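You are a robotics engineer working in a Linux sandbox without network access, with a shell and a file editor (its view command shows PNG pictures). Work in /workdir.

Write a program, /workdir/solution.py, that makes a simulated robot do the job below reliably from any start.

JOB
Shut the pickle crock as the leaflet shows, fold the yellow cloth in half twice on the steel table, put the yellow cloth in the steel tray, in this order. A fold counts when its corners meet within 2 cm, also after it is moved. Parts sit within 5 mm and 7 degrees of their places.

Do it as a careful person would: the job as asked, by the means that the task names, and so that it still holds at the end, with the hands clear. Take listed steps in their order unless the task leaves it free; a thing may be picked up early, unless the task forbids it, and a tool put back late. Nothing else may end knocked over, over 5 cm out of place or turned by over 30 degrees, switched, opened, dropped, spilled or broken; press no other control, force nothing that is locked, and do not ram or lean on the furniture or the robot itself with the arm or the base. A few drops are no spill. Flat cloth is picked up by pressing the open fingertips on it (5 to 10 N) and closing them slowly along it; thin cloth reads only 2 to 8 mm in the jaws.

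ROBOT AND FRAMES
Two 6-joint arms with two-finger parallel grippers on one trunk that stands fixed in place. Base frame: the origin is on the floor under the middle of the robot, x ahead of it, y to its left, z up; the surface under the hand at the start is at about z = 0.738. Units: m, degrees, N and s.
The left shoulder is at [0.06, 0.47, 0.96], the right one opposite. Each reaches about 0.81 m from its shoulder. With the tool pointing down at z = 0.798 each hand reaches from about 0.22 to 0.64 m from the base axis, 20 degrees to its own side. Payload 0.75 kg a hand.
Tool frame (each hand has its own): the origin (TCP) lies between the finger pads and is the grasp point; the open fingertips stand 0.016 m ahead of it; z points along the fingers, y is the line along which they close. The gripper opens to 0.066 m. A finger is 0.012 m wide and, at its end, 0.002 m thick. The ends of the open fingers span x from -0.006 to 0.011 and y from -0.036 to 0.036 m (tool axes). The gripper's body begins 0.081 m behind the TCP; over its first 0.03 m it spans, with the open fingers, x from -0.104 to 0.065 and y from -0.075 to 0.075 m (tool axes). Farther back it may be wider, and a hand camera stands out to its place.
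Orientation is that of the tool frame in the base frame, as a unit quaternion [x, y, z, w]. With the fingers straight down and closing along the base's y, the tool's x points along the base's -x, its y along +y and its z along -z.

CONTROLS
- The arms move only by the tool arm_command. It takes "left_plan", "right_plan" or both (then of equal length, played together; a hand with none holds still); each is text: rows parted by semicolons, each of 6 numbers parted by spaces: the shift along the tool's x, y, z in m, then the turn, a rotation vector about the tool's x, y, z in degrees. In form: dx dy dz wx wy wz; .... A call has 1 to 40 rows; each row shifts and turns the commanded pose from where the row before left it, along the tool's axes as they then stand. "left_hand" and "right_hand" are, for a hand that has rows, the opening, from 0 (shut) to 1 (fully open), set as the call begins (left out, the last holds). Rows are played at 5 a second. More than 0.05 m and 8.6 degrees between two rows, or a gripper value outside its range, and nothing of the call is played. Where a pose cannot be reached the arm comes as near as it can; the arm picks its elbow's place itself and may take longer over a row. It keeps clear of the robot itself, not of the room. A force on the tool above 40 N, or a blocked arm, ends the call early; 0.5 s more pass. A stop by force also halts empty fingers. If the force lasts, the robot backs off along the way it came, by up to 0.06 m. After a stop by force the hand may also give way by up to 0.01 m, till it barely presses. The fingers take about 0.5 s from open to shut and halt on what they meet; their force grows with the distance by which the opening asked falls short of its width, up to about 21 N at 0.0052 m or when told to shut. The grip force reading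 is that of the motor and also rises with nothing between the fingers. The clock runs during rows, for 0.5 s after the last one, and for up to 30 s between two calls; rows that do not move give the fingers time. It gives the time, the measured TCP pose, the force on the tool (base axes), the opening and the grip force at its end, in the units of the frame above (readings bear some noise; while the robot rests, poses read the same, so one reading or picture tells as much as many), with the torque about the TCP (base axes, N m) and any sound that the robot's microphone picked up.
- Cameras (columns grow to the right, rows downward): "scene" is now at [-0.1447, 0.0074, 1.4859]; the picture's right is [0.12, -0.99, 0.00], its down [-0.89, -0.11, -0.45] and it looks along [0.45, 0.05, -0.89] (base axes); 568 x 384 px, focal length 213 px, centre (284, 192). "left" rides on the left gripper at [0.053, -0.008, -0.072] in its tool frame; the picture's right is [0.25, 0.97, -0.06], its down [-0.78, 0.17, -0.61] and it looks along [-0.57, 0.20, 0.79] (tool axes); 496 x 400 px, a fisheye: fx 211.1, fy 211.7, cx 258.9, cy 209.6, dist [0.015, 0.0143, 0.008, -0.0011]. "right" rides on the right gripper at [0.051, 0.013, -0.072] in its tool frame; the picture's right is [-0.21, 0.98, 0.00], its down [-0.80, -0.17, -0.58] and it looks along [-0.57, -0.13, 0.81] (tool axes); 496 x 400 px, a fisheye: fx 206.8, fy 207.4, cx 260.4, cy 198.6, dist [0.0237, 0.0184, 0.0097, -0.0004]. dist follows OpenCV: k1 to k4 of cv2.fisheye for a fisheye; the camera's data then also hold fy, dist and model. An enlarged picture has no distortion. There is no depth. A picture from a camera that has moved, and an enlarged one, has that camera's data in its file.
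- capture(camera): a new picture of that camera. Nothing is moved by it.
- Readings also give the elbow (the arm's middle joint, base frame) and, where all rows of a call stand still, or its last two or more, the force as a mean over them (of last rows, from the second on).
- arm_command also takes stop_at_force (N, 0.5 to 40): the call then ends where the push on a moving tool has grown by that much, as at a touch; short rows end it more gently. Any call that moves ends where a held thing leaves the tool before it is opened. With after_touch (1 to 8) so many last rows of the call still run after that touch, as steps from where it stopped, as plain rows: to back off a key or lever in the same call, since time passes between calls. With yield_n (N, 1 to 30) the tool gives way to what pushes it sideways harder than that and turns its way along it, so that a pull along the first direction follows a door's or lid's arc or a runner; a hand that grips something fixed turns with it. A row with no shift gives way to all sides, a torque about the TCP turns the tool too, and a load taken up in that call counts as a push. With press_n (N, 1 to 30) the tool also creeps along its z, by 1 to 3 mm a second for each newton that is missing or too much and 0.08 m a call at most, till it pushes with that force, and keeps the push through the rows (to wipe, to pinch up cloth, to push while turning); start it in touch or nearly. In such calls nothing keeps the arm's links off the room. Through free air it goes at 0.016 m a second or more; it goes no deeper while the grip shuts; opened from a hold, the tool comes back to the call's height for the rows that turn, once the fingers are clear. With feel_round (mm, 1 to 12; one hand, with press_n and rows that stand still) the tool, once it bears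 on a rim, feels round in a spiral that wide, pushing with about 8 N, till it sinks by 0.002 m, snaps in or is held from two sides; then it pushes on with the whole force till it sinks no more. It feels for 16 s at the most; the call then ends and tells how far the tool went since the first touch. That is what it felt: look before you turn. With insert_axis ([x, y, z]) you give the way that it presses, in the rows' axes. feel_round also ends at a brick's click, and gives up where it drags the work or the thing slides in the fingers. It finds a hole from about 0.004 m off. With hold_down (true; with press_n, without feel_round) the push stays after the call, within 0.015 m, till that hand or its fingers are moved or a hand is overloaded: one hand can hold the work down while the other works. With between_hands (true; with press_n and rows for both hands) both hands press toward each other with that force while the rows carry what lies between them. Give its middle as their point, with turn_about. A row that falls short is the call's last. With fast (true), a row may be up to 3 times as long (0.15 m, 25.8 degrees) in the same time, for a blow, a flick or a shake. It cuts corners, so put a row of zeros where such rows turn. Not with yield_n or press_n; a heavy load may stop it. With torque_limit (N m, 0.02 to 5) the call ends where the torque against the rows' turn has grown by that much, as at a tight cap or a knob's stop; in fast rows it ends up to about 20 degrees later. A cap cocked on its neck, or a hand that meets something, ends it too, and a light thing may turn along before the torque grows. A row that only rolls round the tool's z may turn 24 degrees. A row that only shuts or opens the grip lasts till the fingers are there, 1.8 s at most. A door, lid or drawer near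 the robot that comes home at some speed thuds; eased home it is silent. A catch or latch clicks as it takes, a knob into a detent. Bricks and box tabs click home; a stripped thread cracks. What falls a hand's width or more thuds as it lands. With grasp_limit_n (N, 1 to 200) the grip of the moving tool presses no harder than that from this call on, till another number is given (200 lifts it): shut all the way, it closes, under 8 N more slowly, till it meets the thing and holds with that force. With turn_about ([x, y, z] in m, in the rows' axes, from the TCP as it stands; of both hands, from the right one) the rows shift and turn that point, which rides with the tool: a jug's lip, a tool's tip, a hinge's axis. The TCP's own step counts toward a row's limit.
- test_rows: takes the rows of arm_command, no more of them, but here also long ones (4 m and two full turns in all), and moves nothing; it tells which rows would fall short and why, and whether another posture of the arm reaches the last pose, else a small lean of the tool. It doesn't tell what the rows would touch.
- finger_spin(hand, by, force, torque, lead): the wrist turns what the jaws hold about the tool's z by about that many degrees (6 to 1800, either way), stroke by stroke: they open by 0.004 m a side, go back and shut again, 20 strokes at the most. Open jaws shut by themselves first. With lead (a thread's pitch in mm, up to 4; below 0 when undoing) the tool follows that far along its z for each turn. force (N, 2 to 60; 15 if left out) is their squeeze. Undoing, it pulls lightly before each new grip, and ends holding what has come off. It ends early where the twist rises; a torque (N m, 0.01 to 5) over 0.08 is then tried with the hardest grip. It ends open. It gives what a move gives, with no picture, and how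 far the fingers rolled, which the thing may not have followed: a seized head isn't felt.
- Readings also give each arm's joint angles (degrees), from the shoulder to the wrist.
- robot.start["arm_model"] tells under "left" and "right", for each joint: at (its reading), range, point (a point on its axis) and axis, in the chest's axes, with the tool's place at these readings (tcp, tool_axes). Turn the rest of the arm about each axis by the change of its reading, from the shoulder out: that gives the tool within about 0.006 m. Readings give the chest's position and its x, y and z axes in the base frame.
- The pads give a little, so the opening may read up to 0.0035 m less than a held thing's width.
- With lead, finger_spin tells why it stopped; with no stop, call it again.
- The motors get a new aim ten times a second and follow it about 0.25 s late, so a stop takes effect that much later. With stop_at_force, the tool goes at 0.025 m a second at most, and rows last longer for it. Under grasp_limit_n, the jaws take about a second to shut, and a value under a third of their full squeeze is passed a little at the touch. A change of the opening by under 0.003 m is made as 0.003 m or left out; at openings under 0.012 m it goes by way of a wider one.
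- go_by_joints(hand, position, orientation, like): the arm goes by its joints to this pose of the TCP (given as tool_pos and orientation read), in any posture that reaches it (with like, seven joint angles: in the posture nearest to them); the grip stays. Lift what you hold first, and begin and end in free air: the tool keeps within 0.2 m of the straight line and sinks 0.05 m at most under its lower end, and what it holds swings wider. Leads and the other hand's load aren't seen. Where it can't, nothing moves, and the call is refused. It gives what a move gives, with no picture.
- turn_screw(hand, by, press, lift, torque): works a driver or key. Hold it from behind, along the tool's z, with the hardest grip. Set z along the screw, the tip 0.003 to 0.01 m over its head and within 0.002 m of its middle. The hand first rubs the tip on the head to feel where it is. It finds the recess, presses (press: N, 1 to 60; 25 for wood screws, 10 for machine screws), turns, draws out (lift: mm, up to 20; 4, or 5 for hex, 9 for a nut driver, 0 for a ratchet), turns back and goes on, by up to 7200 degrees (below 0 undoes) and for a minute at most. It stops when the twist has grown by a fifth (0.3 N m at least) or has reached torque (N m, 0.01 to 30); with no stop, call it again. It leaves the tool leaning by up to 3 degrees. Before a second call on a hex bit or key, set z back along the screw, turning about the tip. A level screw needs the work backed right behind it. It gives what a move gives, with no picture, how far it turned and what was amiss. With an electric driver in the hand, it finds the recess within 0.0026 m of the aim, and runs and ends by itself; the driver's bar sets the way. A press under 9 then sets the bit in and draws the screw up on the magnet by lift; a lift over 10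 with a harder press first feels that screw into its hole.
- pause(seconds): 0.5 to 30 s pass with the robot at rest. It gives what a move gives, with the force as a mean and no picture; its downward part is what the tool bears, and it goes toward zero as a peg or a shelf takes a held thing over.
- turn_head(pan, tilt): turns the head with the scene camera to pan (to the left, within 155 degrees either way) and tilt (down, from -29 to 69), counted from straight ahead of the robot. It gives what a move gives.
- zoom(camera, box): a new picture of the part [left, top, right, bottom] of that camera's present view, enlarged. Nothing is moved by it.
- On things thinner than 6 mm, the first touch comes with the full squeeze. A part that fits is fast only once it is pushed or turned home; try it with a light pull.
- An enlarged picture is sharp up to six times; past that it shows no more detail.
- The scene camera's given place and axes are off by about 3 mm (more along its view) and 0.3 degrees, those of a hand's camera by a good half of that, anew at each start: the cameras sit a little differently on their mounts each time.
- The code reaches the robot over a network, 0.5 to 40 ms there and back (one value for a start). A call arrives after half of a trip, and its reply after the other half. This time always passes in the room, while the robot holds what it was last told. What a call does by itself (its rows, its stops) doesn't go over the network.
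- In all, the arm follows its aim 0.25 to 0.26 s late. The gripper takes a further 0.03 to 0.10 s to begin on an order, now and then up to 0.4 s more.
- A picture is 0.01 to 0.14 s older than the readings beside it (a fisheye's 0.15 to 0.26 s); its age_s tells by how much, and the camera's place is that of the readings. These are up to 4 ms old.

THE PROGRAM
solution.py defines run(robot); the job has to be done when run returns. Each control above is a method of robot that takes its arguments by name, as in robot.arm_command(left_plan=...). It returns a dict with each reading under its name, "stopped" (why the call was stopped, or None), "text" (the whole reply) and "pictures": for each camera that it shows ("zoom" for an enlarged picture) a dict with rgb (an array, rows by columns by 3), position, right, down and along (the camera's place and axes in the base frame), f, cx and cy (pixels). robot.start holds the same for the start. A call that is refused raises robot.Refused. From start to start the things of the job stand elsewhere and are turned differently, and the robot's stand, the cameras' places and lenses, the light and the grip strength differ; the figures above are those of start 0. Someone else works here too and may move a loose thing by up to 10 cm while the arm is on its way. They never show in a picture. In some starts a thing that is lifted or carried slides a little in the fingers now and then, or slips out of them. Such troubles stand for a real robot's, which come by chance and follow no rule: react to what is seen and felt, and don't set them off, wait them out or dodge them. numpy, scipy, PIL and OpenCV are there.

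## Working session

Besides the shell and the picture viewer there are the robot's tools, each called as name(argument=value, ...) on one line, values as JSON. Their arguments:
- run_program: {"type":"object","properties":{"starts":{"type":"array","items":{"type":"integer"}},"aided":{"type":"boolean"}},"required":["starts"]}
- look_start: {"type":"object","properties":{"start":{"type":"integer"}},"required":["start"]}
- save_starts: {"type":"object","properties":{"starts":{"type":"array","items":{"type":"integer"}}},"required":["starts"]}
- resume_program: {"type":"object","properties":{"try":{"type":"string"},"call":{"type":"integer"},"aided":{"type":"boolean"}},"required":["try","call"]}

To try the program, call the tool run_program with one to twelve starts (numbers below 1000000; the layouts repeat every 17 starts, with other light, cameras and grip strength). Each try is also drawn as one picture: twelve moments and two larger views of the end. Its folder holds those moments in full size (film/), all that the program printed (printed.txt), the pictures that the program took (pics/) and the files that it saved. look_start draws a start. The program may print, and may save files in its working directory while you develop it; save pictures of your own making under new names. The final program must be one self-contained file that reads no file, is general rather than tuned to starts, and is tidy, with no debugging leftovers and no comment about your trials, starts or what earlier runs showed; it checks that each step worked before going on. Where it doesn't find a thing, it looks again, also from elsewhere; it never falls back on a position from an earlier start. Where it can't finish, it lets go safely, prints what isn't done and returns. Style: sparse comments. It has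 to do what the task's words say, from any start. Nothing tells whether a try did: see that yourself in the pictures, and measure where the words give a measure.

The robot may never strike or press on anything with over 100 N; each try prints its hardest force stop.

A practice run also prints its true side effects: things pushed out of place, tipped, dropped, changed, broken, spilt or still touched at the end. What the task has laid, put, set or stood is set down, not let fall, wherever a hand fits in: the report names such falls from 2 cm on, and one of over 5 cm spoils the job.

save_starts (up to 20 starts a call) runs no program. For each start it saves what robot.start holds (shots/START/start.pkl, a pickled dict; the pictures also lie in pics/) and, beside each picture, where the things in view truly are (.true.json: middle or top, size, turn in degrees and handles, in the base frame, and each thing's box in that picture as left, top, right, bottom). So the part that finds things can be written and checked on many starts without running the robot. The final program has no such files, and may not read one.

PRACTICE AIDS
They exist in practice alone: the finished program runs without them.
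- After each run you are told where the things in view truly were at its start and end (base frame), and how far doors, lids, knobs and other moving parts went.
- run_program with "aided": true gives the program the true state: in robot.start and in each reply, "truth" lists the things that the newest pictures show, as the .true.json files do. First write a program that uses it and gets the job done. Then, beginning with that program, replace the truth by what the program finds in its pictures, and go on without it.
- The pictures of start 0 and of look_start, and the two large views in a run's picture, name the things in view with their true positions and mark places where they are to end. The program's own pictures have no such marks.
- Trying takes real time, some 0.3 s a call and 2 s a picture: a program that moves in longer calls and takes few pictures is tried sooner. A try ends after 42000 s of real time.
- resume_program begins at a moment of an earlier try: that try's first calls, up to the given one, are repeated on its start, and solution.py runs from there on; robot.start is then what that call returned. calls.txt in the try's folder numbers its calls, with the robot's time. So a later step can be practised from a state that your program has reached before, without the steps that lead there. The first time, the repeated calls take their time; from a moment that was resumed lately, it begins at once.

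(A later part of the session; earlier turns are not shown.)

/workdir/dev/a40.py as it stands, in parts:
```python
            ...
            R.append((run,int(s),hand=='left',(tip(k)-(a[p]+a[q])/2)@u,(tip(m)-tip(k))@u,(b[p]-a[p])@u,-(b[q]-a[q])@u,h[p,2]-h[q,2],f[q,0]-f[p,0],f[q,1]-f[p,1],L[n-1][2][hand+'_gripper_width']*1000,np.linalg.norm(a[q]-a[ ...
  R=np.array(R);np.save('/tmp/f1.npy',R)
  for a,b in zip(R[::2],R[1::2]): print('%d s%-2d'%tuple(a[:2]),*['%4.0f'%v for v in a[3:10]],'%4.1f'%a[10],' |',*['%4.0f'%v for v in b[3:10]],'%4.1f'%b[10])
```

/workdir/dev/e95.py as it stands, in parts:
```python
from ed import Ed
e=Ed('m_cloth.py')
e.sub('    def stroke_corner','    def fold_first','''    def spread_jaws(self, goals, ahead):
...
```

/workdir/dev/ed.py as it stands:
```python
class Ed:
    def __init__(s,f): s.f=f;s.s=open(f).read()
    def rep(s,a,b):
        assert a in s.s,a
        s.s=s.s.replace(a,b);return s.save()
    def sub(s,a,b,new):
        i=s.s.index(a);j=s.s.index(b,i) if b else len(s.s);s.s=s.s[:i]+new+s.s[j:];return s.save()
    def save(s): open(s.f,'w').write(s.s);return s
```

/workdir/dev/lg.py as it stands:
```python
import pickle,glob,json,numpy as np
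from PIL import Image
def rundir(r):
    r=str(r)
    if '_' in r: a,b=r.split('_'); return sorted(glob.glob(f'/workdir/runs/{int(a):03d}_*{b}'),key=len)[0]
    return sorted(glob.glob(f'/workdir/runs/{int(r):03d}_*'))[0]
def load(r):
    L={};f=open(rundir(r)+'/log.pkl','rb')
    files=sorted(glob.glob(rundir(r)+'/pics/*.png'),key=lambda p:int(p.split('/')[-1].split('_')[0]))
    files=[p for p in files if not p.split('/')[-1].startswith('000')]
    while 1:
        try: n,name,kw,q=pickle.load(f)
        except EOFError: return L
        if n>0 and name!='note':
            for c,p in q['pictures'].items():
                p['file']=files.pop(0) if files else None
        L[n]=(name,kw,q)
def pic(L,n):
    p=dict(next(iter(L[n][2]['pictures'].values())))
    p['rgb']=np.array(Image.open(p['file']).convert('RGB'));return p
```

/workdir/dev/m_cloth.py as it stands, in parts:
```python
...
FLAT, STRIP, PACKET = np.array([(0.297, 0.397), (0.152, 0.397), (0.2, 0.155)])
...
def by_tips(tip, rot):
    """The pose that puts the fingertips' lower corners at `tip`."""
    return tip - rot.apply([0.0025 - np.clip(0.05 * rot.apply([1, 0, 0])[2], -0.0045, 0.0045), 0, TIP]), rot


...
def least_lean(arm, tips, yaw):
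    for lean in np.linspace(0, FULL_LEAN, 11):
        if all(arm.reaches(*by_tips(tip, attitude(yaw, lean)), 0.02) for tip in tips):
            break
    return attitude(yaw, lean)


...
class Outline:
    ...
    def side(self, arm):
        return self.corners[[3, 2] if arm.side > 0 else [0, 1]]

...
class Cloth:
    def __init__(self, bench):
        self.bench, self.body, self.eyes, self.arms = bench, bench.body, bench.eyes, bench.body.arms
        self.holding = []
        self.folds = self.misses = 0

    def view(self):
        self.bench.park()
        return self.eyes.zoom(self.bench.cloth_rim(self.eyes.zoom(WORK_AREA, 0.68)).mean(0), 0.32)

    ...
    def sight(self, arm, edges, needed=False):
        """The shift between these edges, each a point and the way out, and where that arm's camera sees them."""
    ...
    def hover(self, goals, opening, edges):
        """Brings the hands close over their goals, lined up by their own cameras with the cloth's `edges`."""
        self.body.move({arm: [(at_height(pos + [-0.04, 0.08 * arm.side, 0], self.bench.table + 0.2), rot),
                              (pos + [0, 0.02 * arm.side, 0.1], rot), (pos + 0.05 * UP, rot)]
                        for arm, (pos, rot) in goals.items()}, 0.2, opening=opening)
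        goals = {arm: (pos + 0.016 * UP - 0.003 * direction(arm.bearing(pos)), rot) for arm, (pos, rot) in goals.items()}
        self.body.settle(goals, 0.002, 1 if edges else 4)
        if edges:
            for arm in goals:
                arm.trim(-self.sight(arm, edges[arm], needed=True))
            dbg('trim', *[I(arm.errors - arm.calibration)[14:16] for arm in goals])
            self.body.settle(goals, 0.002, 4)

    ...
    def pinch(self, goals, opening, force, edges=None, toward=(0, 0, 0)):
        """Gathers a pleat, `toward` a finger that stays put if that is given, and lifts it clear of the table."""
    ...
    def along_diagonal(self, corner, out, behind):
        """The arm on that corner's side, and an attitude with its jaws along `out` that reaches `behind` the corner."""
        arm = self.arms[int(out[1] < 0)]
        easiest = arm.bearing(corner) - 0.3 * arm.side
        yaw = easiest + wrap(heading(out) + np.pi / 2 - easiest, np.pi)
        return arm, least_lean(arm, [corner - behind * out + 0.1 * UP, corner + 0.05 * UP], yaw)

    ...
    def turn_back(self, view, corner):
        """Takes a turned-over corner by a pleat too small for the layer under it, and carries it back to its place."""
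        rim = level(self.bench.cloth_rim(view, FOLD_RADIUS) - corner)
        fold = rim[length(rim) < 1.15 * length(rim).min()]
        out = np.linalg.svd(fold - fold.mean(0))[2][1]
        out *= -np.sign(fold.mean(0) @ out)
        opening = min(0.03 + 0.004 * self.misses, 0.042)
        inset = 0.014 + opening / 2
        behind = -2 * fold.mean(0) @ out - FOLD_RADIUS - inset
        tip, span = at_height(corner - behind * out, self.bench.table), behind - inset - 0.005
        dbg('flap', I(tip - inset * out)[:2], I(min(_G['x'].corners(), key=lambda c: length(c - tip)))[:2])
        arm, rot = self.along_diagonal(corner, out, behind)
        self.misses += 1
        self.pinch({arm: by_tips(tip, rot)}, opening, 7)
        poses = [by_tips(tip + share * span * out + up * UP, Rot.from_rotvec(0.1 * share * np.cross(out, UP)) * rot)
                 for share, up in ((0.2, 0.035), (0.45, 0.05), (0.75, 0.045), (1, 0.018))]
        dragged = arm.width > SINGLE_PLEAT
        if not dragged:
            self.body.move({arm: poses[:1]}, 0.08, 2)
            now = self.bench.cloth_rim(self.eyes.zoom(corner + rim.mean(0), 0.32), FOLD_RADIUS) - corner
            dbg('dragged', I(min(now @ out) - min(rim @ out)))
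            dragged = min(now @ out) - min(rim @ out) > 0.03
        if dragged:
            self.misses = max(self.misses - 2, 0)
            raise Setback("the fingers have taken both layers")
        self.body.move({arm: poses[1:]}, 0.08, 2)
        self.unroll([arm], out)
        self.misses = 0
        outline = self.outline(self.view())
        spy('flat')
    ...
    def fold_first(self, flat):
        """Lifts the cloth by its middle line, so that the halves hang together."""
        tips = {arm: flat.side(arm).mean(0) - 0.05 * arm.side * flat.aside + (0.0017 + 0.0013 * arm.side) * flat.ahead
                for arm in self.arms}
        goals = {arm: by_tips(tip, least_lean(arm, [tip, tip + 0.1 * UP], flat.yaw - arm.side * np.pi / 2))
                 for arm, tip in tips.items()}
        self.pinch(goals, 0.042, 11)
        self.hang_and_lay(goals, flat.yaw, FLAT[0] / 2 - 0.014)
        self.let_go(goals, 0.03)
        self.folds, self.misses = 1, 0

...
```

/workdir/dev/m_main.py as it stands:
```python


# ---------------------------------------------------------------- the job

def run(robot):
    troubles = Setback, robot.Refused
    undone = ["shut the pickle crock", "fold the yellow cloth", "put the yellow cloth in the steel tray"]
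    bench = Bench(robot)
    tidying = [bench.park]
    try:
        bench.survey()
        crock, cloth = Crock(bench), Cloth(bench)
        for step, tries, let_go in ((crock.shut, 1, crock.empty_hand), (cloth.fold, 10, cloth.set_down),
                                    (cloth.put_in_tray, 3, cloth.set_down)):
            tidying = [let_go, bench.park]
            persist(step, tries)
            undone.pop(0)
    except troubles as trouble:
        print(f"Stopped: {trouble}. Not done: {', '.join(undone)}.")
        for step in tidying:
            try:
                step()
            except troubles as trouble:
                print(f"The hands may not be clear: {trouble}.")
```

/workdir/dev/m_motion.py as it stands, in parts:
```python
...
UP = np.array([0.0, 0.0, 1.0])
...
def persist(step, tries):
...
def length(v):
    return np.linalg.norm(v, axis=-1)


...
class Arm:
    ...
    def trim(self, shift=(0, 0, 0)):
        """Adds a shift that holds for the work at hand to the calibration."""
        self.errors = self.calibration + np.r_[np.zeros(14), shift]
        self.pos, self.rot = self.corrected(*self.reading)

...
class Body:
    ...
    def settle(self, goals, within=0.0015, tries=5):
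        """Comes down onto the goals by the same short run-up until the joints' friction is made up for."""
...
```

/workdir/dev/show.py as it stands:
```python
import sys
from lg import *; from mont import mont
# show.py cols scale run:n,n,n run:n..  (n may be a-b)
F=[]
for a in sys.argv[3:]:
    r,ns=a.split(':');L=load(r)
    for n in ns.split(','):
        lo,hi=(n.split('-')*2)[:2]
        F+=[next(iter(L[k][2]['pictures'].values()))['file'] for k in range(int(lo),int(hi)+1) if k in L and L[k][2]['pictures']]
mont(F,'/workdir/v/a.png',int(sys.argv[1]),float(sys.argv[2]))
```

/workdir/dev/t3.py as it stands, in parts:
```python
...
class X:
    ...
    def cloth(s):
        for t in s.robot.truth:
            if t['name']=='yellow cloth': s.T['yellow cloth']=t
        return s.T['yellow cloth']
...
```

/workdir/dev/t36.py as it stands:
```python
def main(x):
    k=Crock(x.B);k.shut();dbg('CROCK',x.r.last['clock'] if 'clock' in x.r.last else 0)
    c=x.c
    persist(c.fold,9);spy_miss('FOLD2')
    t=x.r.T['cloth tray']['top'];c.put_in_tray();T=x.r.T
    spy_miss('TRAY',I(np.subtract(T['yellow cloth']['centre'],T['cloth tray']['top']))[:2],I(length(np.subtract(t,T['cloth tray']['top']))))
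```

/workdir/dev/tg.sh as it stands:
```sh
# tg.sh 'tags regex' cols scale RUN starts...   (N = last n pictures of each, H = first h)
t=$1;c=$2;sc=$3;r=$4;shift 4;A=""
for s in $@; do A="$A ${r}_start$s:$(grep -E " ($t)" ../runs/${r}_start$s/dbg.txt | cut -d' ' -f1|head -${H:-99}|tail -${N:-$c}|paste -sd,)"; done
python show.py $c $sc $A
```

```bash
cd /workdir/dev; python - <<'E'
import numpy as np
R=np.load('/tmp/f1.npy');R=R[(R[:,2]==0)]
print(np.median(R[:,11]))
for r in R[np.isin(R[:,1]%17,(1,2))&(R[:,0]>=85)]:
    s=1 if r[1]%17==2 else -1
    print(int(r[0]),int(r[1]),'L%d'%(r[1]%17),'len %.0f off %.1f'%(r[11],r[3]+s*(r[11]/2-149)),r[7:10].round())
from ed import Ed
e=Ed('m_cloth.py')
e.rep("- 0.05 * arm.side * flat.aside + (0.0017 + 0.0013 * arm.side)","- 0.028 * arm.side * flat.aside + (0.0026 + 0.0006 * arm.side)")
e.rep("self.body.settle(goals, 0.002, 1 if edges else 4)","self.body.settle(goals, 0.0013, 1 if edges else 5)")
e.rep("self.body.settle(goals, 0.002, 4)","self.body.settle(goals)")
e.rep("arm = self.arms[int(out[1] < 0)]","arm = min(self.arms, key=lambda arm: length(corner + 0.1 * out - arm.shoulder))")
E
cat > t39.py <<'E'
class Done(Exception): pass
def main(x):
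    c=x.c
    def stop(*a): raise Done()
    c.take_near_end=stop
    try: persist(c.fold,8)
    except Done: pass
E
./mk t39.py
```

```text
297.6995129320839
85 1 L1 len 175 off -31.7 [  1. 188. -81.]
85 1 L1 len 164 off -25.2 [  1. 192. -94.]
85 1 L1 len 214 off -11.3 [ 10.  -1. -12.]
85 18 L1 len 175 off -31.1 [  1. 188. -77.]
85 18 L1 len 165 off -32.0 [  1. 204. -84.]
85 18 L1 len 219 off -12.5 [ 29. -10. -12.]
85 35 L1 len 175 off -31.2 [  10.  166. -102.]
85 35 L1 len 168 off -28.6 [   1.  187. -110.]
85 35 L1 len 216 off -8.0 [ 28. -11. -10.]
85 52 L1 len 175 off -30.4 [  1. 204. -81.]
85 52 L1 len 170 off -24.5 [  1. 220. -78.]
85 52 L1 len 283 off 2.3 [ 28.  -7. -10.]
85 53 L2 len 178 off 38.7 [-14. 242.  30.]
85 53 L2 len 161 off 69.8 [-15. 243.  19.]
85 53 L2 len 262 off -3.0 [-9. 12.  9.]
86 19 L2 len 178 off 43.5 [ -4. 231.  60.]
86 19 L2 len 179 off 51.4 [ -3. 233.  57.]
86 19 L2 len 262 off -0.4 [-20.  20.  14.]
86 2 L2 len 178 off 41.0 [  0. 232.  57.]
86 2 L2 len 180 off 50.0 [  2. 234.  49.]
86 2 L2 len 249 off 1.2 [-13.  15.   8.]
86 52 L1 len 175 off -30.1 [  3. 146. -60.]
86 52 L1 len 171 off -44.6 [  3. 148. -53.]
86 53 L2 len 178 off 39.6 [ -7. 148.  55.]
86 53 L2 len 172 off 60.0 [ -8. 149.  50.]
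86 69 L1 len 175 off -29.1 [  9. 146. -39.]
86 69 L1 len 170 off -36.8 [  5. 145. -36.]
86 70 L2 len 178 off 35.9 [ -1. 240.  49.]
86 70 L2 len 175 off 56.6 [ -2. 233.  40.]
86 70 L2 len 234 off 3.3 [-11.  18.  13.]
87 19 L2 len 272 off -1.8 [-16.  17.  10.]
87 2 L2 len 279 off -2.2 [-9. 15.  6.]
87 35 L1 len 232 off -7.1 [ 28.  -5. -13.]
87 36 L2 len 281 off -6.0 [ 20. -18.  10.]
87 52 L1 len 277 off -1.0 [ 28. -12. -12.]
87 53 L2 len 271 off -5.1 [-10.  15.  13.]
87 69 L1 len 227 off -10.5 [12. -7. -8.]
87 70 L2 len 287 off -2.6 [-6. -2. -2.]
93 1 L1 len 286 off -3.5 [22.  4. -8.]
93 18 L1 len 229 off -11.2 [ 14.  -1. -11.]
93 19 L2 len 276 off -6.5 [-10.  16.   8.]
93 2 L2 len 282 off -5.2 [-5. 13.  6.]
93 35 L1 len 262 off -3.5 [ 32. -18. -26.]
93 36 L2 len 280 off -5.0 [-8. 13.  4.]
93 52 L1 len 288 off 3.2 [21. -3. -5.]
93 69 L1 len 227 off -10.6 [13. -3. -5.]
93 70 L2 len 284 off -10.5 [ 24. -24.   9.]
```

run_program(starts=[1,52,69,18,2,19,70,53,55,67,74,43], aided=true)

```text
start 1: the program ran to its end; ended at 198 s after 131 calls; force stops 0; side effects: none; picture: runs/094_start1/film.png
truly, at the start (base frame, m): wooden disc middle [0.422, 0.33, 0.776], turned -90.0 degrees; stone ring middle [0.445, 0.195, 0.764], turned -114.0 degrees; stone ring middle [0.554, 0.188, 0.764], turned -104.0 degrees; crock lid middle [0.342, 0.228, 0.776], turned -90.0 degrees; yellow cloth middle [0.468, -0.052, 0.749], its own corners [[0.306, 0.135, 0.748], [0.509, -0.113, 0.749], [0.602, -0.261, 0.748], [0.603, 0.138, 0.749]], 84% lying open; steel table top [0.6, -0.061, 0.747], turned -90.0 degrees; cloth tray top [0.442, -0.417, 0.751], turned -91.0 degrees; crock work board middle [0.446, 0.274, 0.751], turned -90.0 degrees; pickle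 crock middle [0.549, 0.316, 0.805], turned -90.0 degrees; steel tray middle [0.442, -0.417, 0.758], turned -91.0 degrees
truly, at the end (base frame, m): wooden disc middle [0.422, 0.33, 0.776], turned -90.0 degrees; stone ring middle [0.445, 0.195, 0.764], turned -114.0 degrees; stone ring middle [0.554, 0.188, 0.764], turned -104.0 degrees; crock lid middle [0.342, 0.228, 0.776], turned -90.0 degrees; yellow cloth middle [0.466, -0.004, 0.75], its own corners [[0.664, 0.059, 0.75], [0.282, 0.049, 0.763], [0.268, 0.061, 0.748], [0.664, 0.056, 0.748]], 50% lying open; steel table top [0.6, -0.061, 0.747], turned -90.0 degrees; cloth tray top [0.442, -0.417, 0.751], turned -91.0 degrees; steel tray middle [0.442, -0.417, 0.758], turned -91.0 degrees; pickle crock middle [0.549, 0.316, 0.805], turned -90.0 degrees; crock work board middle [0.446, 0.274, 0.751], turned -90.0 degrees
Trying again: the fingers have taken both layers

start 52: the program ran to its end; ended at 176 s after 116 calls; force stops 0; side effects: none; picture: runs/094_start52/film.png
truly, at the start (base frame, m): wooden disc middle [0.422, 0.33, 0.776], turned -90.0 degrees; stone ring middle [0.445, 0.195, 0.764], turned -114.0 degrees; stone ring middle [0.554, 0.188, 0.764], turned -104.0 degrees; crock lid middle [0.342, 0.228, 0.776], turned -90.0 degrees; yellow cloth middle [0.468, -0.052, 0.749], its own corners [[0.306, 0.135, 0.748], [0.509, -0.113, 0.749], [0.602, -0.261, 0.748], [0.603, 0.138, 0.749]], 84% lying open; steel table top [0.6, -0.061, 0.747], turned -90.0 degrees; cloth tray top [0.442, -0.417, 0.751], turned -91.0 degrees; crock work board middle [0.446, 0.274, 0.751], turned -90.0 degrees; pickle crock middle [0.549, 0.316, 0.805], turned -90.0 degrees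; steel tray middle [0.442, -0.417, 0.758], turned -91.0 degrees
truly, at the end (base frame, m): wooden disc middle [0.422, 0.33, 0.776], turned -90.0 degrees; stone ring middle [0.445, 0.195, 0.764], turned -114.0 degrees; stone ring middle [0.554, 0.188, 0.764], turned -104.0 degrees; crock lid middle [0.342, 0.228, 0.776], turned -90.0 degrees; yellow cloth middle [0.472, 0.001, 0.752], its own corners [[0.675, 0.056, 0.75], [0.294, 0.064, 0.777], [0.276, 0.074, 0.748], [0.674, 0.051, 0.748]], 50% lying open; steel table top [0.6, -0.061, 0.747], turned -90.0 degrees; cloth tray top [0.442, -0.417, 0.751], turned -91.0 degrees; steel tray middle [0.442, -0.417, 0.758], turned -91.0 degrees; pickle crock middle [0.549, 0.316, 0.805], turned -90.0 degrees; crock work board middle [0.446, 0.274, 0.751], turned -90.0 degrees

start 69: the program ran to its end; ended at 201 s after 134 calls; force stops 0; side effects: none; picture: runs/094_start69/film.png
truly, at the start (base frame, m): wooden disc middle [0.422, 0.33, 0.776], turned -90.0 degrees; stone ring middle [0.445, 0.195, 0.764], turned -114.0 degrees; stone ring middle [0.554, 0.188, 0.764], turned -104.0 degrees; crock lid middle [0.342, 0.228, 0.776], turned -90.0 degrees; yellow cloth middle [0.468, -0.052, 0.749], its own corners [[0.306, 0.135, 0.748], [0.509, -0.113, 0.749], [0.602, -0.261, 0.748], [0.603, 0.138, 0.749]], 84% lying open; steel table top [0.6, -0.061, 0.747], turned -90.0 degrees; cloth tray top [0.442, -0.417, 0.751], turned -91.0 degrees; crock work board middle [0.446, 0.274, 0.751], turned -90.0 degrees; pickle crock middle [0.549, 0.316, 0.805], turned -90.0 degrees
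truly, at the end (base frame, m): wooden disc middle [0.422, 0.33, 0.776], turned -90.0 degrees; stone ring middle [0.445, 0.195, 0.764], turned -114.0 degrees; stone ring middle [0.554, 0.188, 0.764], turned -104.0 degrees; crock lid middle [0.342, 0.228, 0.776], turned -90.0 degrees; yellow cloth middle [0.47, -0.001, 0.75], its own corners [[0.669, 0.058, 0.75], [0.289, 0.059, 0.763], [0.273, 0.069, 0.748], [0.67, 0.056, 0.748]], 49% lying open; steel table top [0.6, -0.061, 0.747], turned -90.0 degrees; cloth tray top [0.442, -0.417, 0.751], turned -91.0 degrees; steel tray middle [0.442, -0.417, 0.758], turned -91.0 degrees; pickle crock middle [0.549, 0.316, 0.805], turned -90.0 degrees; crock work board middle [0.446, 0.274, 0.751], turned -90.0 degrees
Trying again: the fingers have taken both layers

start 18: the program ran to its end; ended at 272 s after 180 calls; force stops 0; side effects: none; picture: runs/094_start18/film.png
truly, at the start (base frame, m): wooden disc middle [0.422, 0.33, 0.776], turned -90.0 degrees; stone ring middle [0.445, 0.195, 0.764], turned -114.0 degrees; stone ring middle [0.554, 0.188, 0.764], turned -104.0 degrees; crock lid middle [0.342, 0.228, 0.776], turned -90.0 degrees; yellow cloth middle [0.468, -0.052, 0.749], its own corners [[0.306, 0.135, 0.748], [0.509, -0.113, 0.749], [0.602, -0.261, 0.748], [0.603, 0.138, 0.749]], 84% lying open; steel table top [0.6, -0.061, 0.747], turned -90.0 degrees; cloth tray top [0.442, -0.417, 0.751], turned -91.0 degrees; crock work board middle [0.446, 0.274, 0.751], turned -90.0 degrees; pickle crock middle [0.549, 0.316, 0.805], turned -90.0 degrees; steel tray middle [0.442, -0.417, 0.758], turned -91.0 degrees
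truly, at the end (base frame, m): wooden disc middle [0.422, 0.33, 0.776], turned -90.0 degrees; stone ring middle [0.445, 0.195, 0.764], turned -114.0 degrees; stone ring middle [0.554, 0.188, 0.764], turned -104.0 degrees; crock lid middle [0.342, 0.228, 0.776], turned -90.0 degrees; yellow cloth middle [0.383, -0.158, 0.754], its own corners [[0.323, 0.07, 0.748], [0.356, -0.227, 0.764], [0.501, -0.272, 0.748], [0.578, -0.081, 0.748]], 67% lying open; steel table top [0.6, -0.061, 0.747], turned -90.0 degrees; cloth tray top [0.442, -0.417, 0.751], turned -91.0 degrees; steel tray middle [0.442, -0.417, 0.758], turned -91.0 degrees; crock work board middle [0.446, 0.274, 0.751], turned -90.0 degrees; pickle crock leaflet middle [0.78, 0.067, 0.88], turned -102.0 degrees; pickle crock middle [0.549, 0.316, 0.805], turned -90.0 degrees
Trying again: the fingers have taken both layers
Trying again: the fingers have taken both layers
Trying again: the fingers have taken both layers
Trying again: the fingers have taken both layers
Trying again: a pose is out of reach
Trying again: a pose is out of reach
Trying again: a pose is out of reach

start 2: the program ran to its end; ended at 212 s after 143 calls; force stops 0; side effects: none; picture: runs/094_start2/film.png
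truly, at the start (base frame, m): wooden disc middle [0.351, 0.365, 0.764], turned -114.0 degrees; stone ring middle [0.422, 0.167, 0.752], turned -15.0 degrees; stone ring middle [0.685, 0.168, 0.744], turned 126.0 degrees; crock lid middle [0.323, 0.223, 0.764], turned -92.0 degrees; yellow cloth middle [0.417, -0.063, 0.739], its own corners [[0.287, 0.134, 0.737], [0.271, -0.264, 0.74], [0.393, -0.135, 0.738], [0.582, 0.124, 0.737]], 87% lying open; steel table top [0.57, -0.075, 0.736], turned -92.0 degrees; cloth tray top [0.421, -0.4, 0.74], turned -85.0 degrees; pickle crock middle [0.533, 0.304, 0.793], turned -92.0 degrees; crock work board middle [0.429, 0.266, 0.74], turned -92.0 degrees
truly, at the end (base frame, m): wooden disc middle [0.351, 0.365, 0.764], turned -114.0 degrees; stone ring middle [0.422, 0.167, 0.752], turned -15.0 degrees; stone ring middle [0.685, 0.168, 0.744], turned 126.0 degrees; crock lid middle [0.323, 0.223, 0.764], turned -92.0 degrees; yellow cloth middle [0.459, -0.004, 0.742], its own corners [[0.618, 0.062, 0.775], [0.268, 0.067, 0.745], [0.275, 0.057, 0.737], [0.619, 0.062, 0.774]], 46% lying open; steel table top [0.57, -0.075, 0.736], turned -92.0 degrees; cloth tray top [0.421, -0.4, 0.74], turned -85.0 degrees; steel tray middle [0.421, -0.4, 0.747], turned -85.0 degrees; pickle crock middle [0.533, 0.304, 0.793], turned -92.0 degrees; crock work board middle [0.429, 0.266, 0.74], turned -92.0 degrees
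Trying again: the fingers have missed the cloth

start 19: the program ran to its end; ended at 272 s after 185 calls; force stops 0; side effects: none; picture: runs/094_start19/film.png
truly, at the start (base frame, m): wooden disc middle [0.351, 0.365, 0.764], turned -114.0 degrees; stone ring middle [0.422, 0.167, 0.752], turned -15.0 degrees; stone ring middle [0.685, 0.167, 0.744], turned 126.0 degrees; crock lid middle [0.323, 0.223, 0.764], turned -92.0 degrees; yellow cloth middle [0.417, -0.063, 0.739], its own corners [[0.287, 0.134, 0.737], [0.271, -0.264, 0.74], [0.393, -0.135, 0.738], [0.582, 0.124, 0.737]], 87% lying open; steel table top [0.57, -0.075, 0.736], turned -92.0 degrees; cloth tray top [0.421, -0.4, 0.74], turned -85.0 degrees; crock work board middle [0.429, 0.266, 0.74], turned -92.0 degrees; pickle crock middle [0.533, 0.303, 0.793], turned -92.0 degrees
truly, at the end (base frame, m): wooden disc middle [0.351, 0.365, 0.764], turned -114.0 degrees; stone ring middle [0.422, 0.167, 0.752], turned -15.0 degrees; stone ring middle [0.685, 0.167, 0.744], turned 126.0 degrees; crock lid middle [0.323, 0.223, 0.764], turned -92.0 degrees; yellow cloth middle [0.451, -0.014, 0.743], its own corners [[0.601, 0.056, 0.738], [0.254, 0.046, 0.749], [0.264, 0.053, 0.737], [0.599, 0.054, 0.737]], 44% lying open; steel table top [0.57, -0.075, 0.736], turned -92.0 degrees; cloth tray top [0.421, -0.4, 0.74], turned -85.0 degrees; steel tray middle [0.421, -0.4, 0.747], turned -85.0 degrees; pickle crock middle [0.533, 0.303, 0.793], turned -92.0 degrees; crock work board middle [0.429, 0.266, 0.74], turned -92.0 degrees
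Trying again: the fingers have missed the cloth
Trying again: the fingers have taken both layers

start 70: the program ran to its end; ended at 206 s after 136 calls; force stops 0; side effects: none; picture: runs/094_start70/film.png
truly, at the start (base frame, m): wooden disc middle [0.351, 0.365, 0.764], turned -114.0 degrees; stone ring middle [0.422, 0.167, 0.752], turned -15.0 degrees; stone ring middle [0.685, 0.168, 0.744], turned 126.0 degrees; crock lid middle [0.323, 0.223, 0.764], turned -92.0 degrees; yellow cloth middle [0.417, -0.063, 0.739], its own corners [[0.287, 0.134, 0.737], [0.271, -0.264, 0.74], [0.393, -0.135, 0.738], [0.582, 0.124, 0.737]], 87% lying open; steel table top [0.57, -0.075, 0.736], turned -92.0 degrees; cloth tray top [0.421, -0.4, 0.74], turned -85.0 degrees; crock work board middle [0.429, 0.266, 0.74], turned -92.0 degrees; pickle crock middle [0.533, 0.304, 0.793], turned -92.0 degrees
truly, at the end (base frame, m): wooden disc middle [0.351, 0.365, 0.764], turned -114.0 degrees; stone ring middle [0.422, 0.167, 0.752], turned -15.0 degrees; stone ring middle [0.685, 0.168, 0.744], turned 126.0 degrees; crock lid middle [0.323, 0.223, 0.764], turned -92.0 degrees; yellow cloth middle [0.46, -0.016, 0.74], its own corners [[0.601, 0.068, 0.766], [0.268, 0.027, 0.739], [0.282, 0.049, 0.737], [0.603, 0.065, 0.737]], 43% lying open; steel table top [0.57, -0.075, 0.736], turned -92.0 degrees; cloth tray top [0.421, -0.4, 0.74], turned -85.0 degrees; steel tray middle [0.421, -0.4, 0.747], turned -85.0 degrees; pickle crock middle [0.533, 0.304, 0.793], turned -92.0 degrees; crock work board middle [0.429, 0.266, 0.74], turned -92.0 degrees
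Trying again: the fingers have missed the cloth

start 53: the program ran to its end; ended at 216 s after 146 calls; force stops 0; side effects: none; picture: runs/094_start53/film.png
truly, at the start (base frame, m): wooden disc middle [0.351, 0.365, 0.764], turned -114.0 degrees; stone ring middle [0.422, 0.167, 0.752], turned -15.0 degrees; stone ring middle [0.685, 0.168, 0.744], turned 126.0 degrees; crock lid middle [0.323, 0.223, 0.764], turned -92.0 degrees; yellow cloth middle [0.417, -0.063, 0.739], its own corners [[0.287, 0.134, 0.737], [0.271, -0.264, 0.74], [0.393, -0.135, 0.738], [0.582, 0.124, 0.737]], 87% lying open; steel table top [0.57, -0.075, 0.736], turned -92.0 degrees; cloth tray top [0.421, -0.4, 0.74], turned -85.0 degrees; crock work board middle [0.429, 0.266, 0.74], turned -92.0 degrees; pickle crock middle [0.533, 0.304, 0.793], turned -92.0 degrees; steel tray middle [0.421, -0.4, 0.747], turned -85.0 degrees; pickle crock leaflet middle [0.706, -0.128, 0.869], turned -88.0 degrees
truly, at the end (base frame, m): wooden disc middle [0.351, 0.365, 0.764], turned -114.0 degrees; stone ring middle [0.422, 0.167, 0.752], turned -15.0 degrees; stone ring middle [0.685, 0.168, 0.744], turned 126.0 degrees; crock lid middle [0.323, 0.223, 0.764], turned -92.0 degrees; yellow cloth middle [0.451, -0.013, 0.739], its own corners [[0.603, 0.064, 0.738], [0.259, 0.05, 0.741], [0.263, 0.04, 0.737], [0.603, 0.059, 0.737]], 45% lying open; steel table top [0.57, -0.075, 0.736], turned -92.0 degrees; cloth tray top [0.421, -0.4, 0.74], turned -85.0 degrees; steel tray middle [0.421, -0.4, 0.747], turned -85.0 degrees; pickle crock middle [0.533, 0.304, 0.793], turned -92.0 degrees; crock work board middle [0.429, 0.266, 0.74], turned -92.0 degrees
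Trying again: the fingers have missed the cloth

start 55: the program ran to its end; ended at 113 s after 75 calls; force stops 0; side effects: none; picture: runs/094_start55/film.png
truly, at the start (base frame, m): wooden disc middle [0.449, 0.383, 0.765], turned -85.0 degrees; stone ring middle [0.465, 0.249, 0.753], turned 122.0 degrees; stone ring middle [0.652, 0.248, 0.751], turned 105.0 degrees; crock lid middle [0.379, 0.274, 0.765], turned -85.0 degrees; yellow cloth middle [0.555, -0.011, 0.737], its own corners [[0.394, 0.175, 0.737], [0.422, -0.221, 0.741], [0.719, -0.196, 0.737], [0.687, 0.2, 0.737]], 100% lying open; steel table top [0.664, 0.012, 0.736], turned -85.0 degrees; cloth tray top [0.581, -0.352, 0.74], turned -100.0 degrees; crock work board middle [0.478, 0.33, 0.74], turned -85.0 degrees
truly, at the end (base frame, m): wooden disc middle [0.449, 0.383, 0.765], turned -85.0 degrees; stone ring middle [0.465, 0.249, 0.753], turned 122.0 degrees; stone ring middle [0.652, 0.248, 0.751], turned 105.0 degrees; crock lid middle [0.379, 0.274, 0.765], turned -85.0 degrees; yellow cloth middle [0.537, 0.071, 0.738], its own corners [[0.731, 0.137, 0.738], [0.339, 0.14, 0.743], [0.339, 0.137, 0.737], [0.733, 0.134, 0.737]], 51% lying open; steel table top [0.664, 0.012, 0.736], turned -85.0 degrees; cloth tray top [0.581, -0.352, 0.74], turned -100.0 degrees; pickle crock middle [0.576, 0.382, 0.794], turned -85.0 degrees; crock work board middle [0.478, 0.33, 0.74], turned -85.0 degrees; steel tray middle [0.581, -0.352, 0.747], turned -100.0 degrees

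start 67: the program ran to its end; ended at 114 s after 74 calls; force stops 0; side effects: none; picture: runs/094_start67/film.png
truly, at the start (base frame, m): wooden disc middle [0.464, 0.429, 0.771], turned -78.0 degrees; stone ring middle [0.56, 0.26, 0.759], turned -91.0 degrees; stone ring middle [0.733, 0.344, 0.751], turned -164.0 degrees; crock lid middle [0.418, 0.288, 0.771], turned -91.0 degrees; yellow cloth middle [0.513, -0.01, 0.743], its own corners [[0.376, 0.194, 0.743], [0.355, -0.202, 0.747], [0.653, -0.215, 0.743], [0.67, 0.183, 0.744]], 100% lying open; steel table top [0.671, -0.006, 0.743], turned -91.0 degrees; cloth tray top [0.503, -0.324, 0.747], turned -89.0 degrees; crock work board middle [0.523, 0.333, 0.747], turned -91.0 degrees; pickle crock middle [0.627, 0.373, 0.8], turned -91.0 degrees; steel tray middle [0.503, -0.324, 0.754], turned -89.0 degrees
truly, at the end (base frame, m): wooden disc middle [0.464, 0.429, 0.771], turned -78.0 degrees; stone ring middle [0.56, 0.26, 0.759], turned -91.0 degrees; stone ring middle [0.733, 0.344, 0.751], turned -164.0 degrees; crock lid middle [0.418, 0.288, 0.771], turned -91.0 degrees; yellow cloth middle [0.544, 0.072, 0.744], its own corners [[0.744, 0.133, 0.744], [0.35, 0.15, 0.747], [0.35, 0.147, 0.743], [0.745, 0.126, 0.743]], 51% lying open; steel table top [0.671, -0.006, 0.743], turned -91.0 degrees; cloth tray top [0.503, -0.324, 0.747], turned -89.0 degrees; steel tray middle [0.503, -0.324, 0.754], turned -89.0 degrees; crock work board middle [0.523, 0.333, 0.747], turned -91.0 degrees; pickle crock middle [0.627, 0.373, 0.8], turned -91.0 degrees

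start 74: the program ran to its end; ended at 120 s after 80 calls; force stops 0; side effects: none; picture: runs/094_start74/film.png
truly, at the start (base frame, m): wooden disc middle [0.354, 0.387, 0.771], turned -78.0 degrees; stone ring middle [0.524, 0.215, 0.76], turned -93.0 degrees; stone ring middle [0.597, 0.224, 0.76], turned -164.0 degrees; crock lid middle [0.369, 0.231, 0.772], turned -84.0 degrees; yellow cloth middle [0.543, -0.055, 0.744], its own corners [[0.38, 0.129, 0.744], [0.412, -0.267, 0.748], [0.709, -0.239, 0.744], [0.676, 0.15, 0.744]], 100% lying open; steel table top [0.655, -0.031, 0.743], turned -84.0 degrees; cloth tray top [0.577, -0.367, 0.747], turned -89.0 degrees; crock work board middle [0.468, 0.287, 0.747], turned -84.0 degrees; pickle crock middle [0.566, 0.339, 0.801], turned -84.0 degrees
truly, at the end (base frame, m): wooden disc middle [0.354, 0.387, 0.771], turned -78.0 degrees; stone ring middle [0.524, 0.215, 0.76], turned -93.0 degrees; stone ring middle [0.597, 0.224, 0.76], turned -164.0 degrees; crock lid middle [0.369, 0.231, 0.772], turned -84.0 degrees; yellow cloth middle [0.517, 0.075, 0.75], its own corners [[0.711, 0.146, 0.744], [0.32, 0.136, 0.751], [0.321, 0.135, 0.744], [0.709, 0.133, 0.744]], 45% lying open; steel table top [0.655, -0.031, 0.743], turned -84.0 degrees; cloth tray top [0.576, -0.367, 0.747], turned -89.0 degrees; pickle crock middle [0.566, 0.339, 0.801], turned -84.0 degrees; crock work board middle [0.468, 0.287, 0.747], turned -84.0 degrees; steel tray middle [0.576, -0.367, 0.754], turned -89.0 degrees

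start 43: the program ran to its end; ended at 110 s after 72 calls; force stops 0; side effects: none; picture: runs/094_start43/film.png
truly, at the start (base frame, m): wooden disc middle [0.426, 0.297, 0.767], turned -110.0 degrees; stone ring middle [0.441, 0.129, 0.755], turned -9.0 degrees; stone ring middle [0.627, 0.124, 0.751], turned 57.0 degrees; crock lid middle [0.338, 0.17, 0.767], turned -95.0 degrees; yellow cloth middle [0.425, -0.126, 0.739], its own corners [[0.296, 0.083, 0.739], [0.258, -0.312, 0.743], [0.555, -0.337, 0.739], [0.59, 0.059, 0.74]], 100% lying open; steel table top [0.569, -0.141, 0.738], turned -95.0 degrees; cloth tray top [0.423, -0.456, 0.742], turned -94.0 degrees; crock work board middle [0.446, 0.207, 0.742], turned -95.0 degrees; pickle crock middle [0.552, 0.239, 0.796], turned -95.0 degrees; steel tray middle [0.423, -0.456, 0.749], turned -94.0 degrees
truly, at the end (base frame, m): wooden disc middle [0.426, 0.297, 0.767], turned -110.0 degrees; stone ring middle [0.441, 0.129, 0.755], turned -9.0 degrees; stone ring middle [0.627, 0.124, 0.751], turned 57.0 degrees; crock lid middle [0.338, 0.17, 0.767], turned -95.0 degrees; yellow cloth middle [0.466, -0.009, 0.74], its own corners [[0.66, 0.052, 0.74], [0.271, 0.068, 0.744], [0.271, 0.062, 0.739], [0.663, 0.048, 0.739]], 50% lying open; steel table top [0.569, -0.141, 0.738], turned -95.0 degrees; cloth tray top [0.423, -0.456, 0.742], turned -94.0 degrees; steel tray middle [0.423, -0.456, 0.749], turned -94.0 degrees
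```

```bash
cd /workdir/dev && python a40.py 94 94; ./d3 094 1 52 69 18 2 19 70 53 55 67 74 43 | sed 's/flap [^]]*] [^]]*]//g'; N=2 sh tg.sh state 8 0.4 094 1 52 69 18 2 19 70 53 55 67 74 43
```

```text
94 s1     2   -0   18   14    0    3    0  2.0  |  -29   -0  -14   20   18  -13  -14  2.3
94 s19    4   -1   20   12    1    8   10  2.4  |    5    1   35    6   20  -12   11  2.4
94 s2     2    1   20   13   -1    4    3  2.2  |    7    0   17    7   -9   11    7  2.2
94 s43   -1    0   15   17    0    5    1  2.2  |   -0    0   18   17    1    6    1  1.9
94 s52    5   -0   19   10    0    4   -1  2.2  |  -27    1    6   14   22  -11  -18  2.2
94 s53    4    0   21   13    0    6    3  2.3  |    5   -0   17   10   -5   10    5  2.1
94 s55    4   -1   20   12    0    3    2  2.0  |   -2   -0   16   21    2    3    1  2.0
94 s67   -2    0   16   16    1    6    1  2.3  |    1    0   18   20    1    3    1  2.4
94 s69    3    0   17   12    1    3    1  2.1  |  -32    0   10   16   22  -10  -16  2.1
94 s70    2    1   19   14   -1    8   11  2.4  |    3   -0   22   10   20  -23   17  2.1
94 s74   -1    0   18   19   -7   14   -1  2.2  |   -2    0   18   21    3    1    2  2.0
== 1 mount [-11 16 36] mount [-14 11 10]  pinch [2.5] [12] 
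  44 SETBACK the fingers have taken both layers  pinch [2.1] [14] dragged 1 flat [298 103 1] [293 -21 2] [269 -412 1] [23 -364 22] pinch [2. 2.3] [8 19] strip [0 -3 1] [-396 2 1] [-382 -10 16]
== 52 mount [11 13 16] mount [-25 26 29]  pinch [2.2] [12] dragged 2 flat [292 118 1] [293 -16 1] [270 -413 1] [34 -363 35] pinch [2.2 2.2] [14 13] strip [-1 -5 1] [-399 18 1] [-381 8 30]
== 69 mount [23 -8 -4] mount [-25 -6 14]  pinch [2.3] [8] 
  42 SETBACK the fingers have taken both layers  pinch [1.8] [7] dragged 3 flat [300 115 1] [293 -24 2] [264 -416 1] [32 -350 14] pinch [2.1 2.1] [12 16] strip [1 -2 1] [-396 11 1] [-380 1 16]
== 18 mount [-6 19 46] mount [-4 11 11]  pinch [2.5] [13] 
  48 SETBACK the fingers have taken both layers  pinch [2.3] [10] 
  75 SETBACK the fingers have taken both layers  pinch [2.5] [11] 
  101 SETBACK the fingers have taken both layers  pinch [2.3] [10] 
  121 SETBACK the fingers have taken both layers  pinch [2.1] [9] dragged 17 flat [325 71 1] [255 -151 1] [178 -342 1] [33 -297 17] 
  165 STOP ['left hand out of reach, approached as far as the arm can: row 15 (row 15: the arm is stretched; short by 0.028 m and 6.0 degrees)'] 
  165 SETBACK a pose is out of reach 
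  170 STOP ['left hand out of reach, approached as far as the arm can: row 15 (row 15: the arm is stretched; short by 0.024 m and 5.0 degrees)'] 
  170 SETBACK a pose is out of reach 
  175 STOP ['left hand out of reach, approached as far as the arm can: row 15 (row 15: the arm is stretched; short by 0.027 m and 5.0 degrees)'] 
  175 SETBACK a pose is out of reach 
  180 STOP ['left hand out of reach, approached as far as the arm can: row 15 (row 15: the arm is stretched; short by 0.025 m and 5.0 degrees)'] send:202 < play:221 < move:224 < hover:1085 < press:1097 < pinch:1128 < spread_out:1201 < fold:1383 < persist:40 < main:1509 < run:1485 Setback('a pose is out of reach')
== 2 mount [8 13 30] mount [-31 18 7]  pinch [0.] [15] 
  39 SETBACK the fingers have missed the cloth  pinch [2.2] [14] dragged 0 flat [282 120 1] [294 2 1] [259 -375 13] [-2 -394 6] flat [282 122 1] [294 0 1] [273 -385 11] [0 -396 6] pinch [2.2 2.2] [7 15] strip [1 0 38] [-343 -5 1] [-350 5 9]
== 19 mount [7 9 30] mount [-4 22 -39]  pinch [0.] [13] 
  44 SETBACK the fingers have missed the cloth  pinch [2.4] [14] 
  66 SETBACK the fingers have taken both layers  pinch [1.8] [15] dragged -3 flat [289 129 1] [295 -8 1] [251 -387 13] [-11 -396 6] flat [289 129 1] [295 -7 1] [261 -394 12] [-11 -395 6] pinch [2.4 2.4] [11 16] strip [-2 -2 1] [-337 -3 1] [-347 -10 13]
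== 70 mount [-8 10 28] mount [-27 26 21]  pinch [0.] [13] 
  46 SETBACK the fingers have missed the cloth  pinch [1.8] [16] dragged 4 flat [287 115 1] [293 5 1] [281 -369 18] [10 -396 2] pinch [2.4 2.1] [9 15] strip [2 -3 1] [-319 -19 1] [-333 -41 3]
== 53 mount [-21 9 15] mount [-37 14 6]  pinch [0.] [14] 
  45 SETBACK the fingers have missed the cloth  pinch [1.6] [15] dragged 2 flat [286 125 1] [295 -2 1] [242 -356 10] [-9 -386 3] flat [286 125 1] [295 -2 1] [274 -380 8] [-8 -387 2] pinch [2.3 2.1] [5 16] strip [0 -5 1] [-340 -24 1] [-344 -14 5]
== 55 mount [25 6 -3] mount [-18 4 7] strip [2 -3 1] [-392 0 1] [-392 3 7]
== 67 mount [9 5 7] mount [-22 32 20] strip [1 -7 0] [-394 14 0] [-394 17 4]
== 74 mount [29 1 -9] mount [-36 4 27] strip [-2 -13 1] [-390 -11 1] [-391 -10 8]
== 43 mount [-20 20 8] mount [1 11 -3] strip [3 -4 1] [-389 10 1] [-389 16 6]
```

View /workdir/v/a.png

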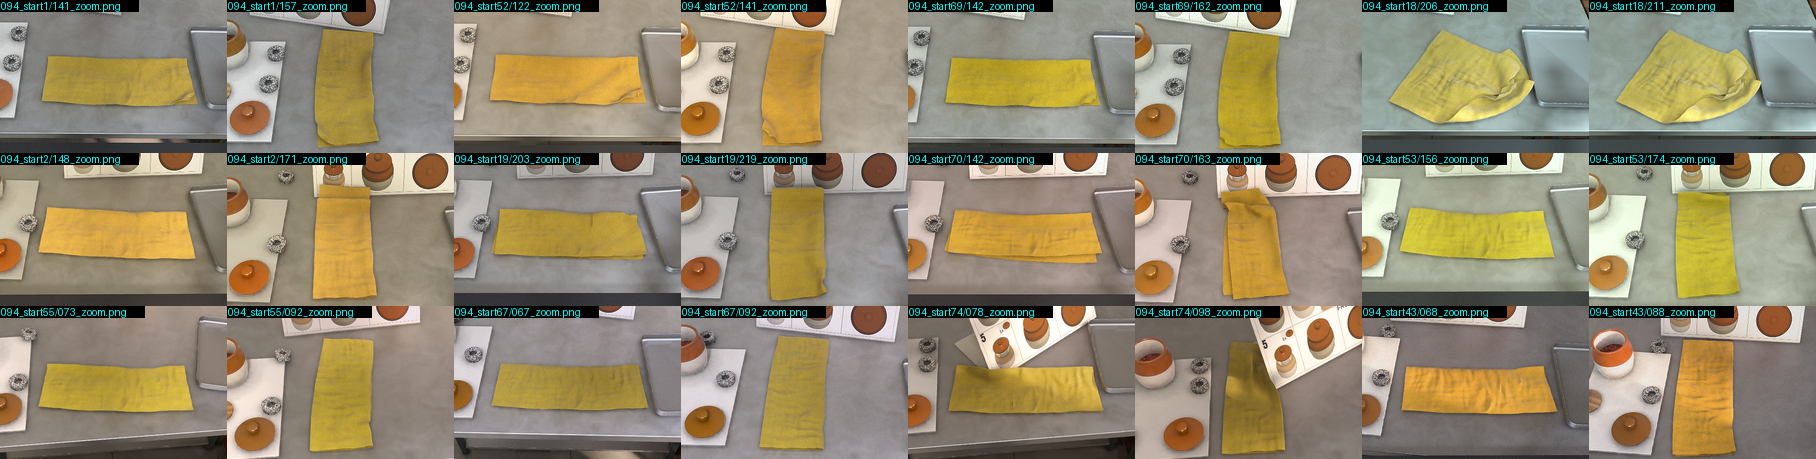

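```bash
cd /workdir/dev; python - <<'E'
from ed import Ed
e=Ed('m_cloth.py')
e.rep("""        self.holding = []
        self.folds = self.misses = 0
""","""        self.holding, self.turned_back = [], np.zeros(3)
        self.folds = self.misses = 0
""")
e.rep("opening = min(0.03 + 0.004 * self.misses, 0.042)","opening = min(0.027 + 0.0035 * self.misses, 0.042)")
e.rep("inset = 0.014 + opening / 2","inset = 0.015 + opening / 2")
e.rep("self.pinch({arm: by_tips(tip, rot)}, opening, 7)","self.pinch({arm: by_tips(tip, rot)}, opening, 6.5)")
e.rep("min(rim @ out) > 0.03","min(rim @ out) > 0.013")
e.rep("""        self.misses = 0
        outline = self.outline(self.view())""","""        self.turned_back, self.misses = out, 0
        outline = self.outline(self.view())""")
e.sub("        tips = {arm: flat.side(arm).mean(0)","        self.pinch(goals, 0.042, 11)","""        goals = {}
        for arm in self.arms:
            near, far = flat.side(arm)
            # A side that was turned back lies in wrinkles, so its middle is measured from its smooth end.
            slack = (FLAT[0] - length(far - near)) * (self.turned_back[1] * arm.side > 0) * np.sign(self.turned_back[0])
            tip = (near + far) / 2 - 0.028 * arm.side * flat.aside + (slack / 2 + 0.0026) * flat.ahead
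            goals[arm] = by_tips(tip, least_lean(arm, [tip, tip + 0.1 * UP], flat.yaw - arm.side * np.pi / 2))
""")
e.rep("arm.trim(-self.sight(arm, edges[arm], needed=True))","arm.trim(-np.clip(self.sight(arm, edges[arm], needed=True), -0.009, 0.009))")
Ed('m_main.py').rep("(cloth.fold, 10,","(cloth.fold, 12,")
Ed('t36.py').rep("c.fold,9","c.fold,12")
E
sed 's/k=Crock(x.B);k.shut();//' t36.py > t40.py; ./mk t40.py
```

```text
(no output)
```

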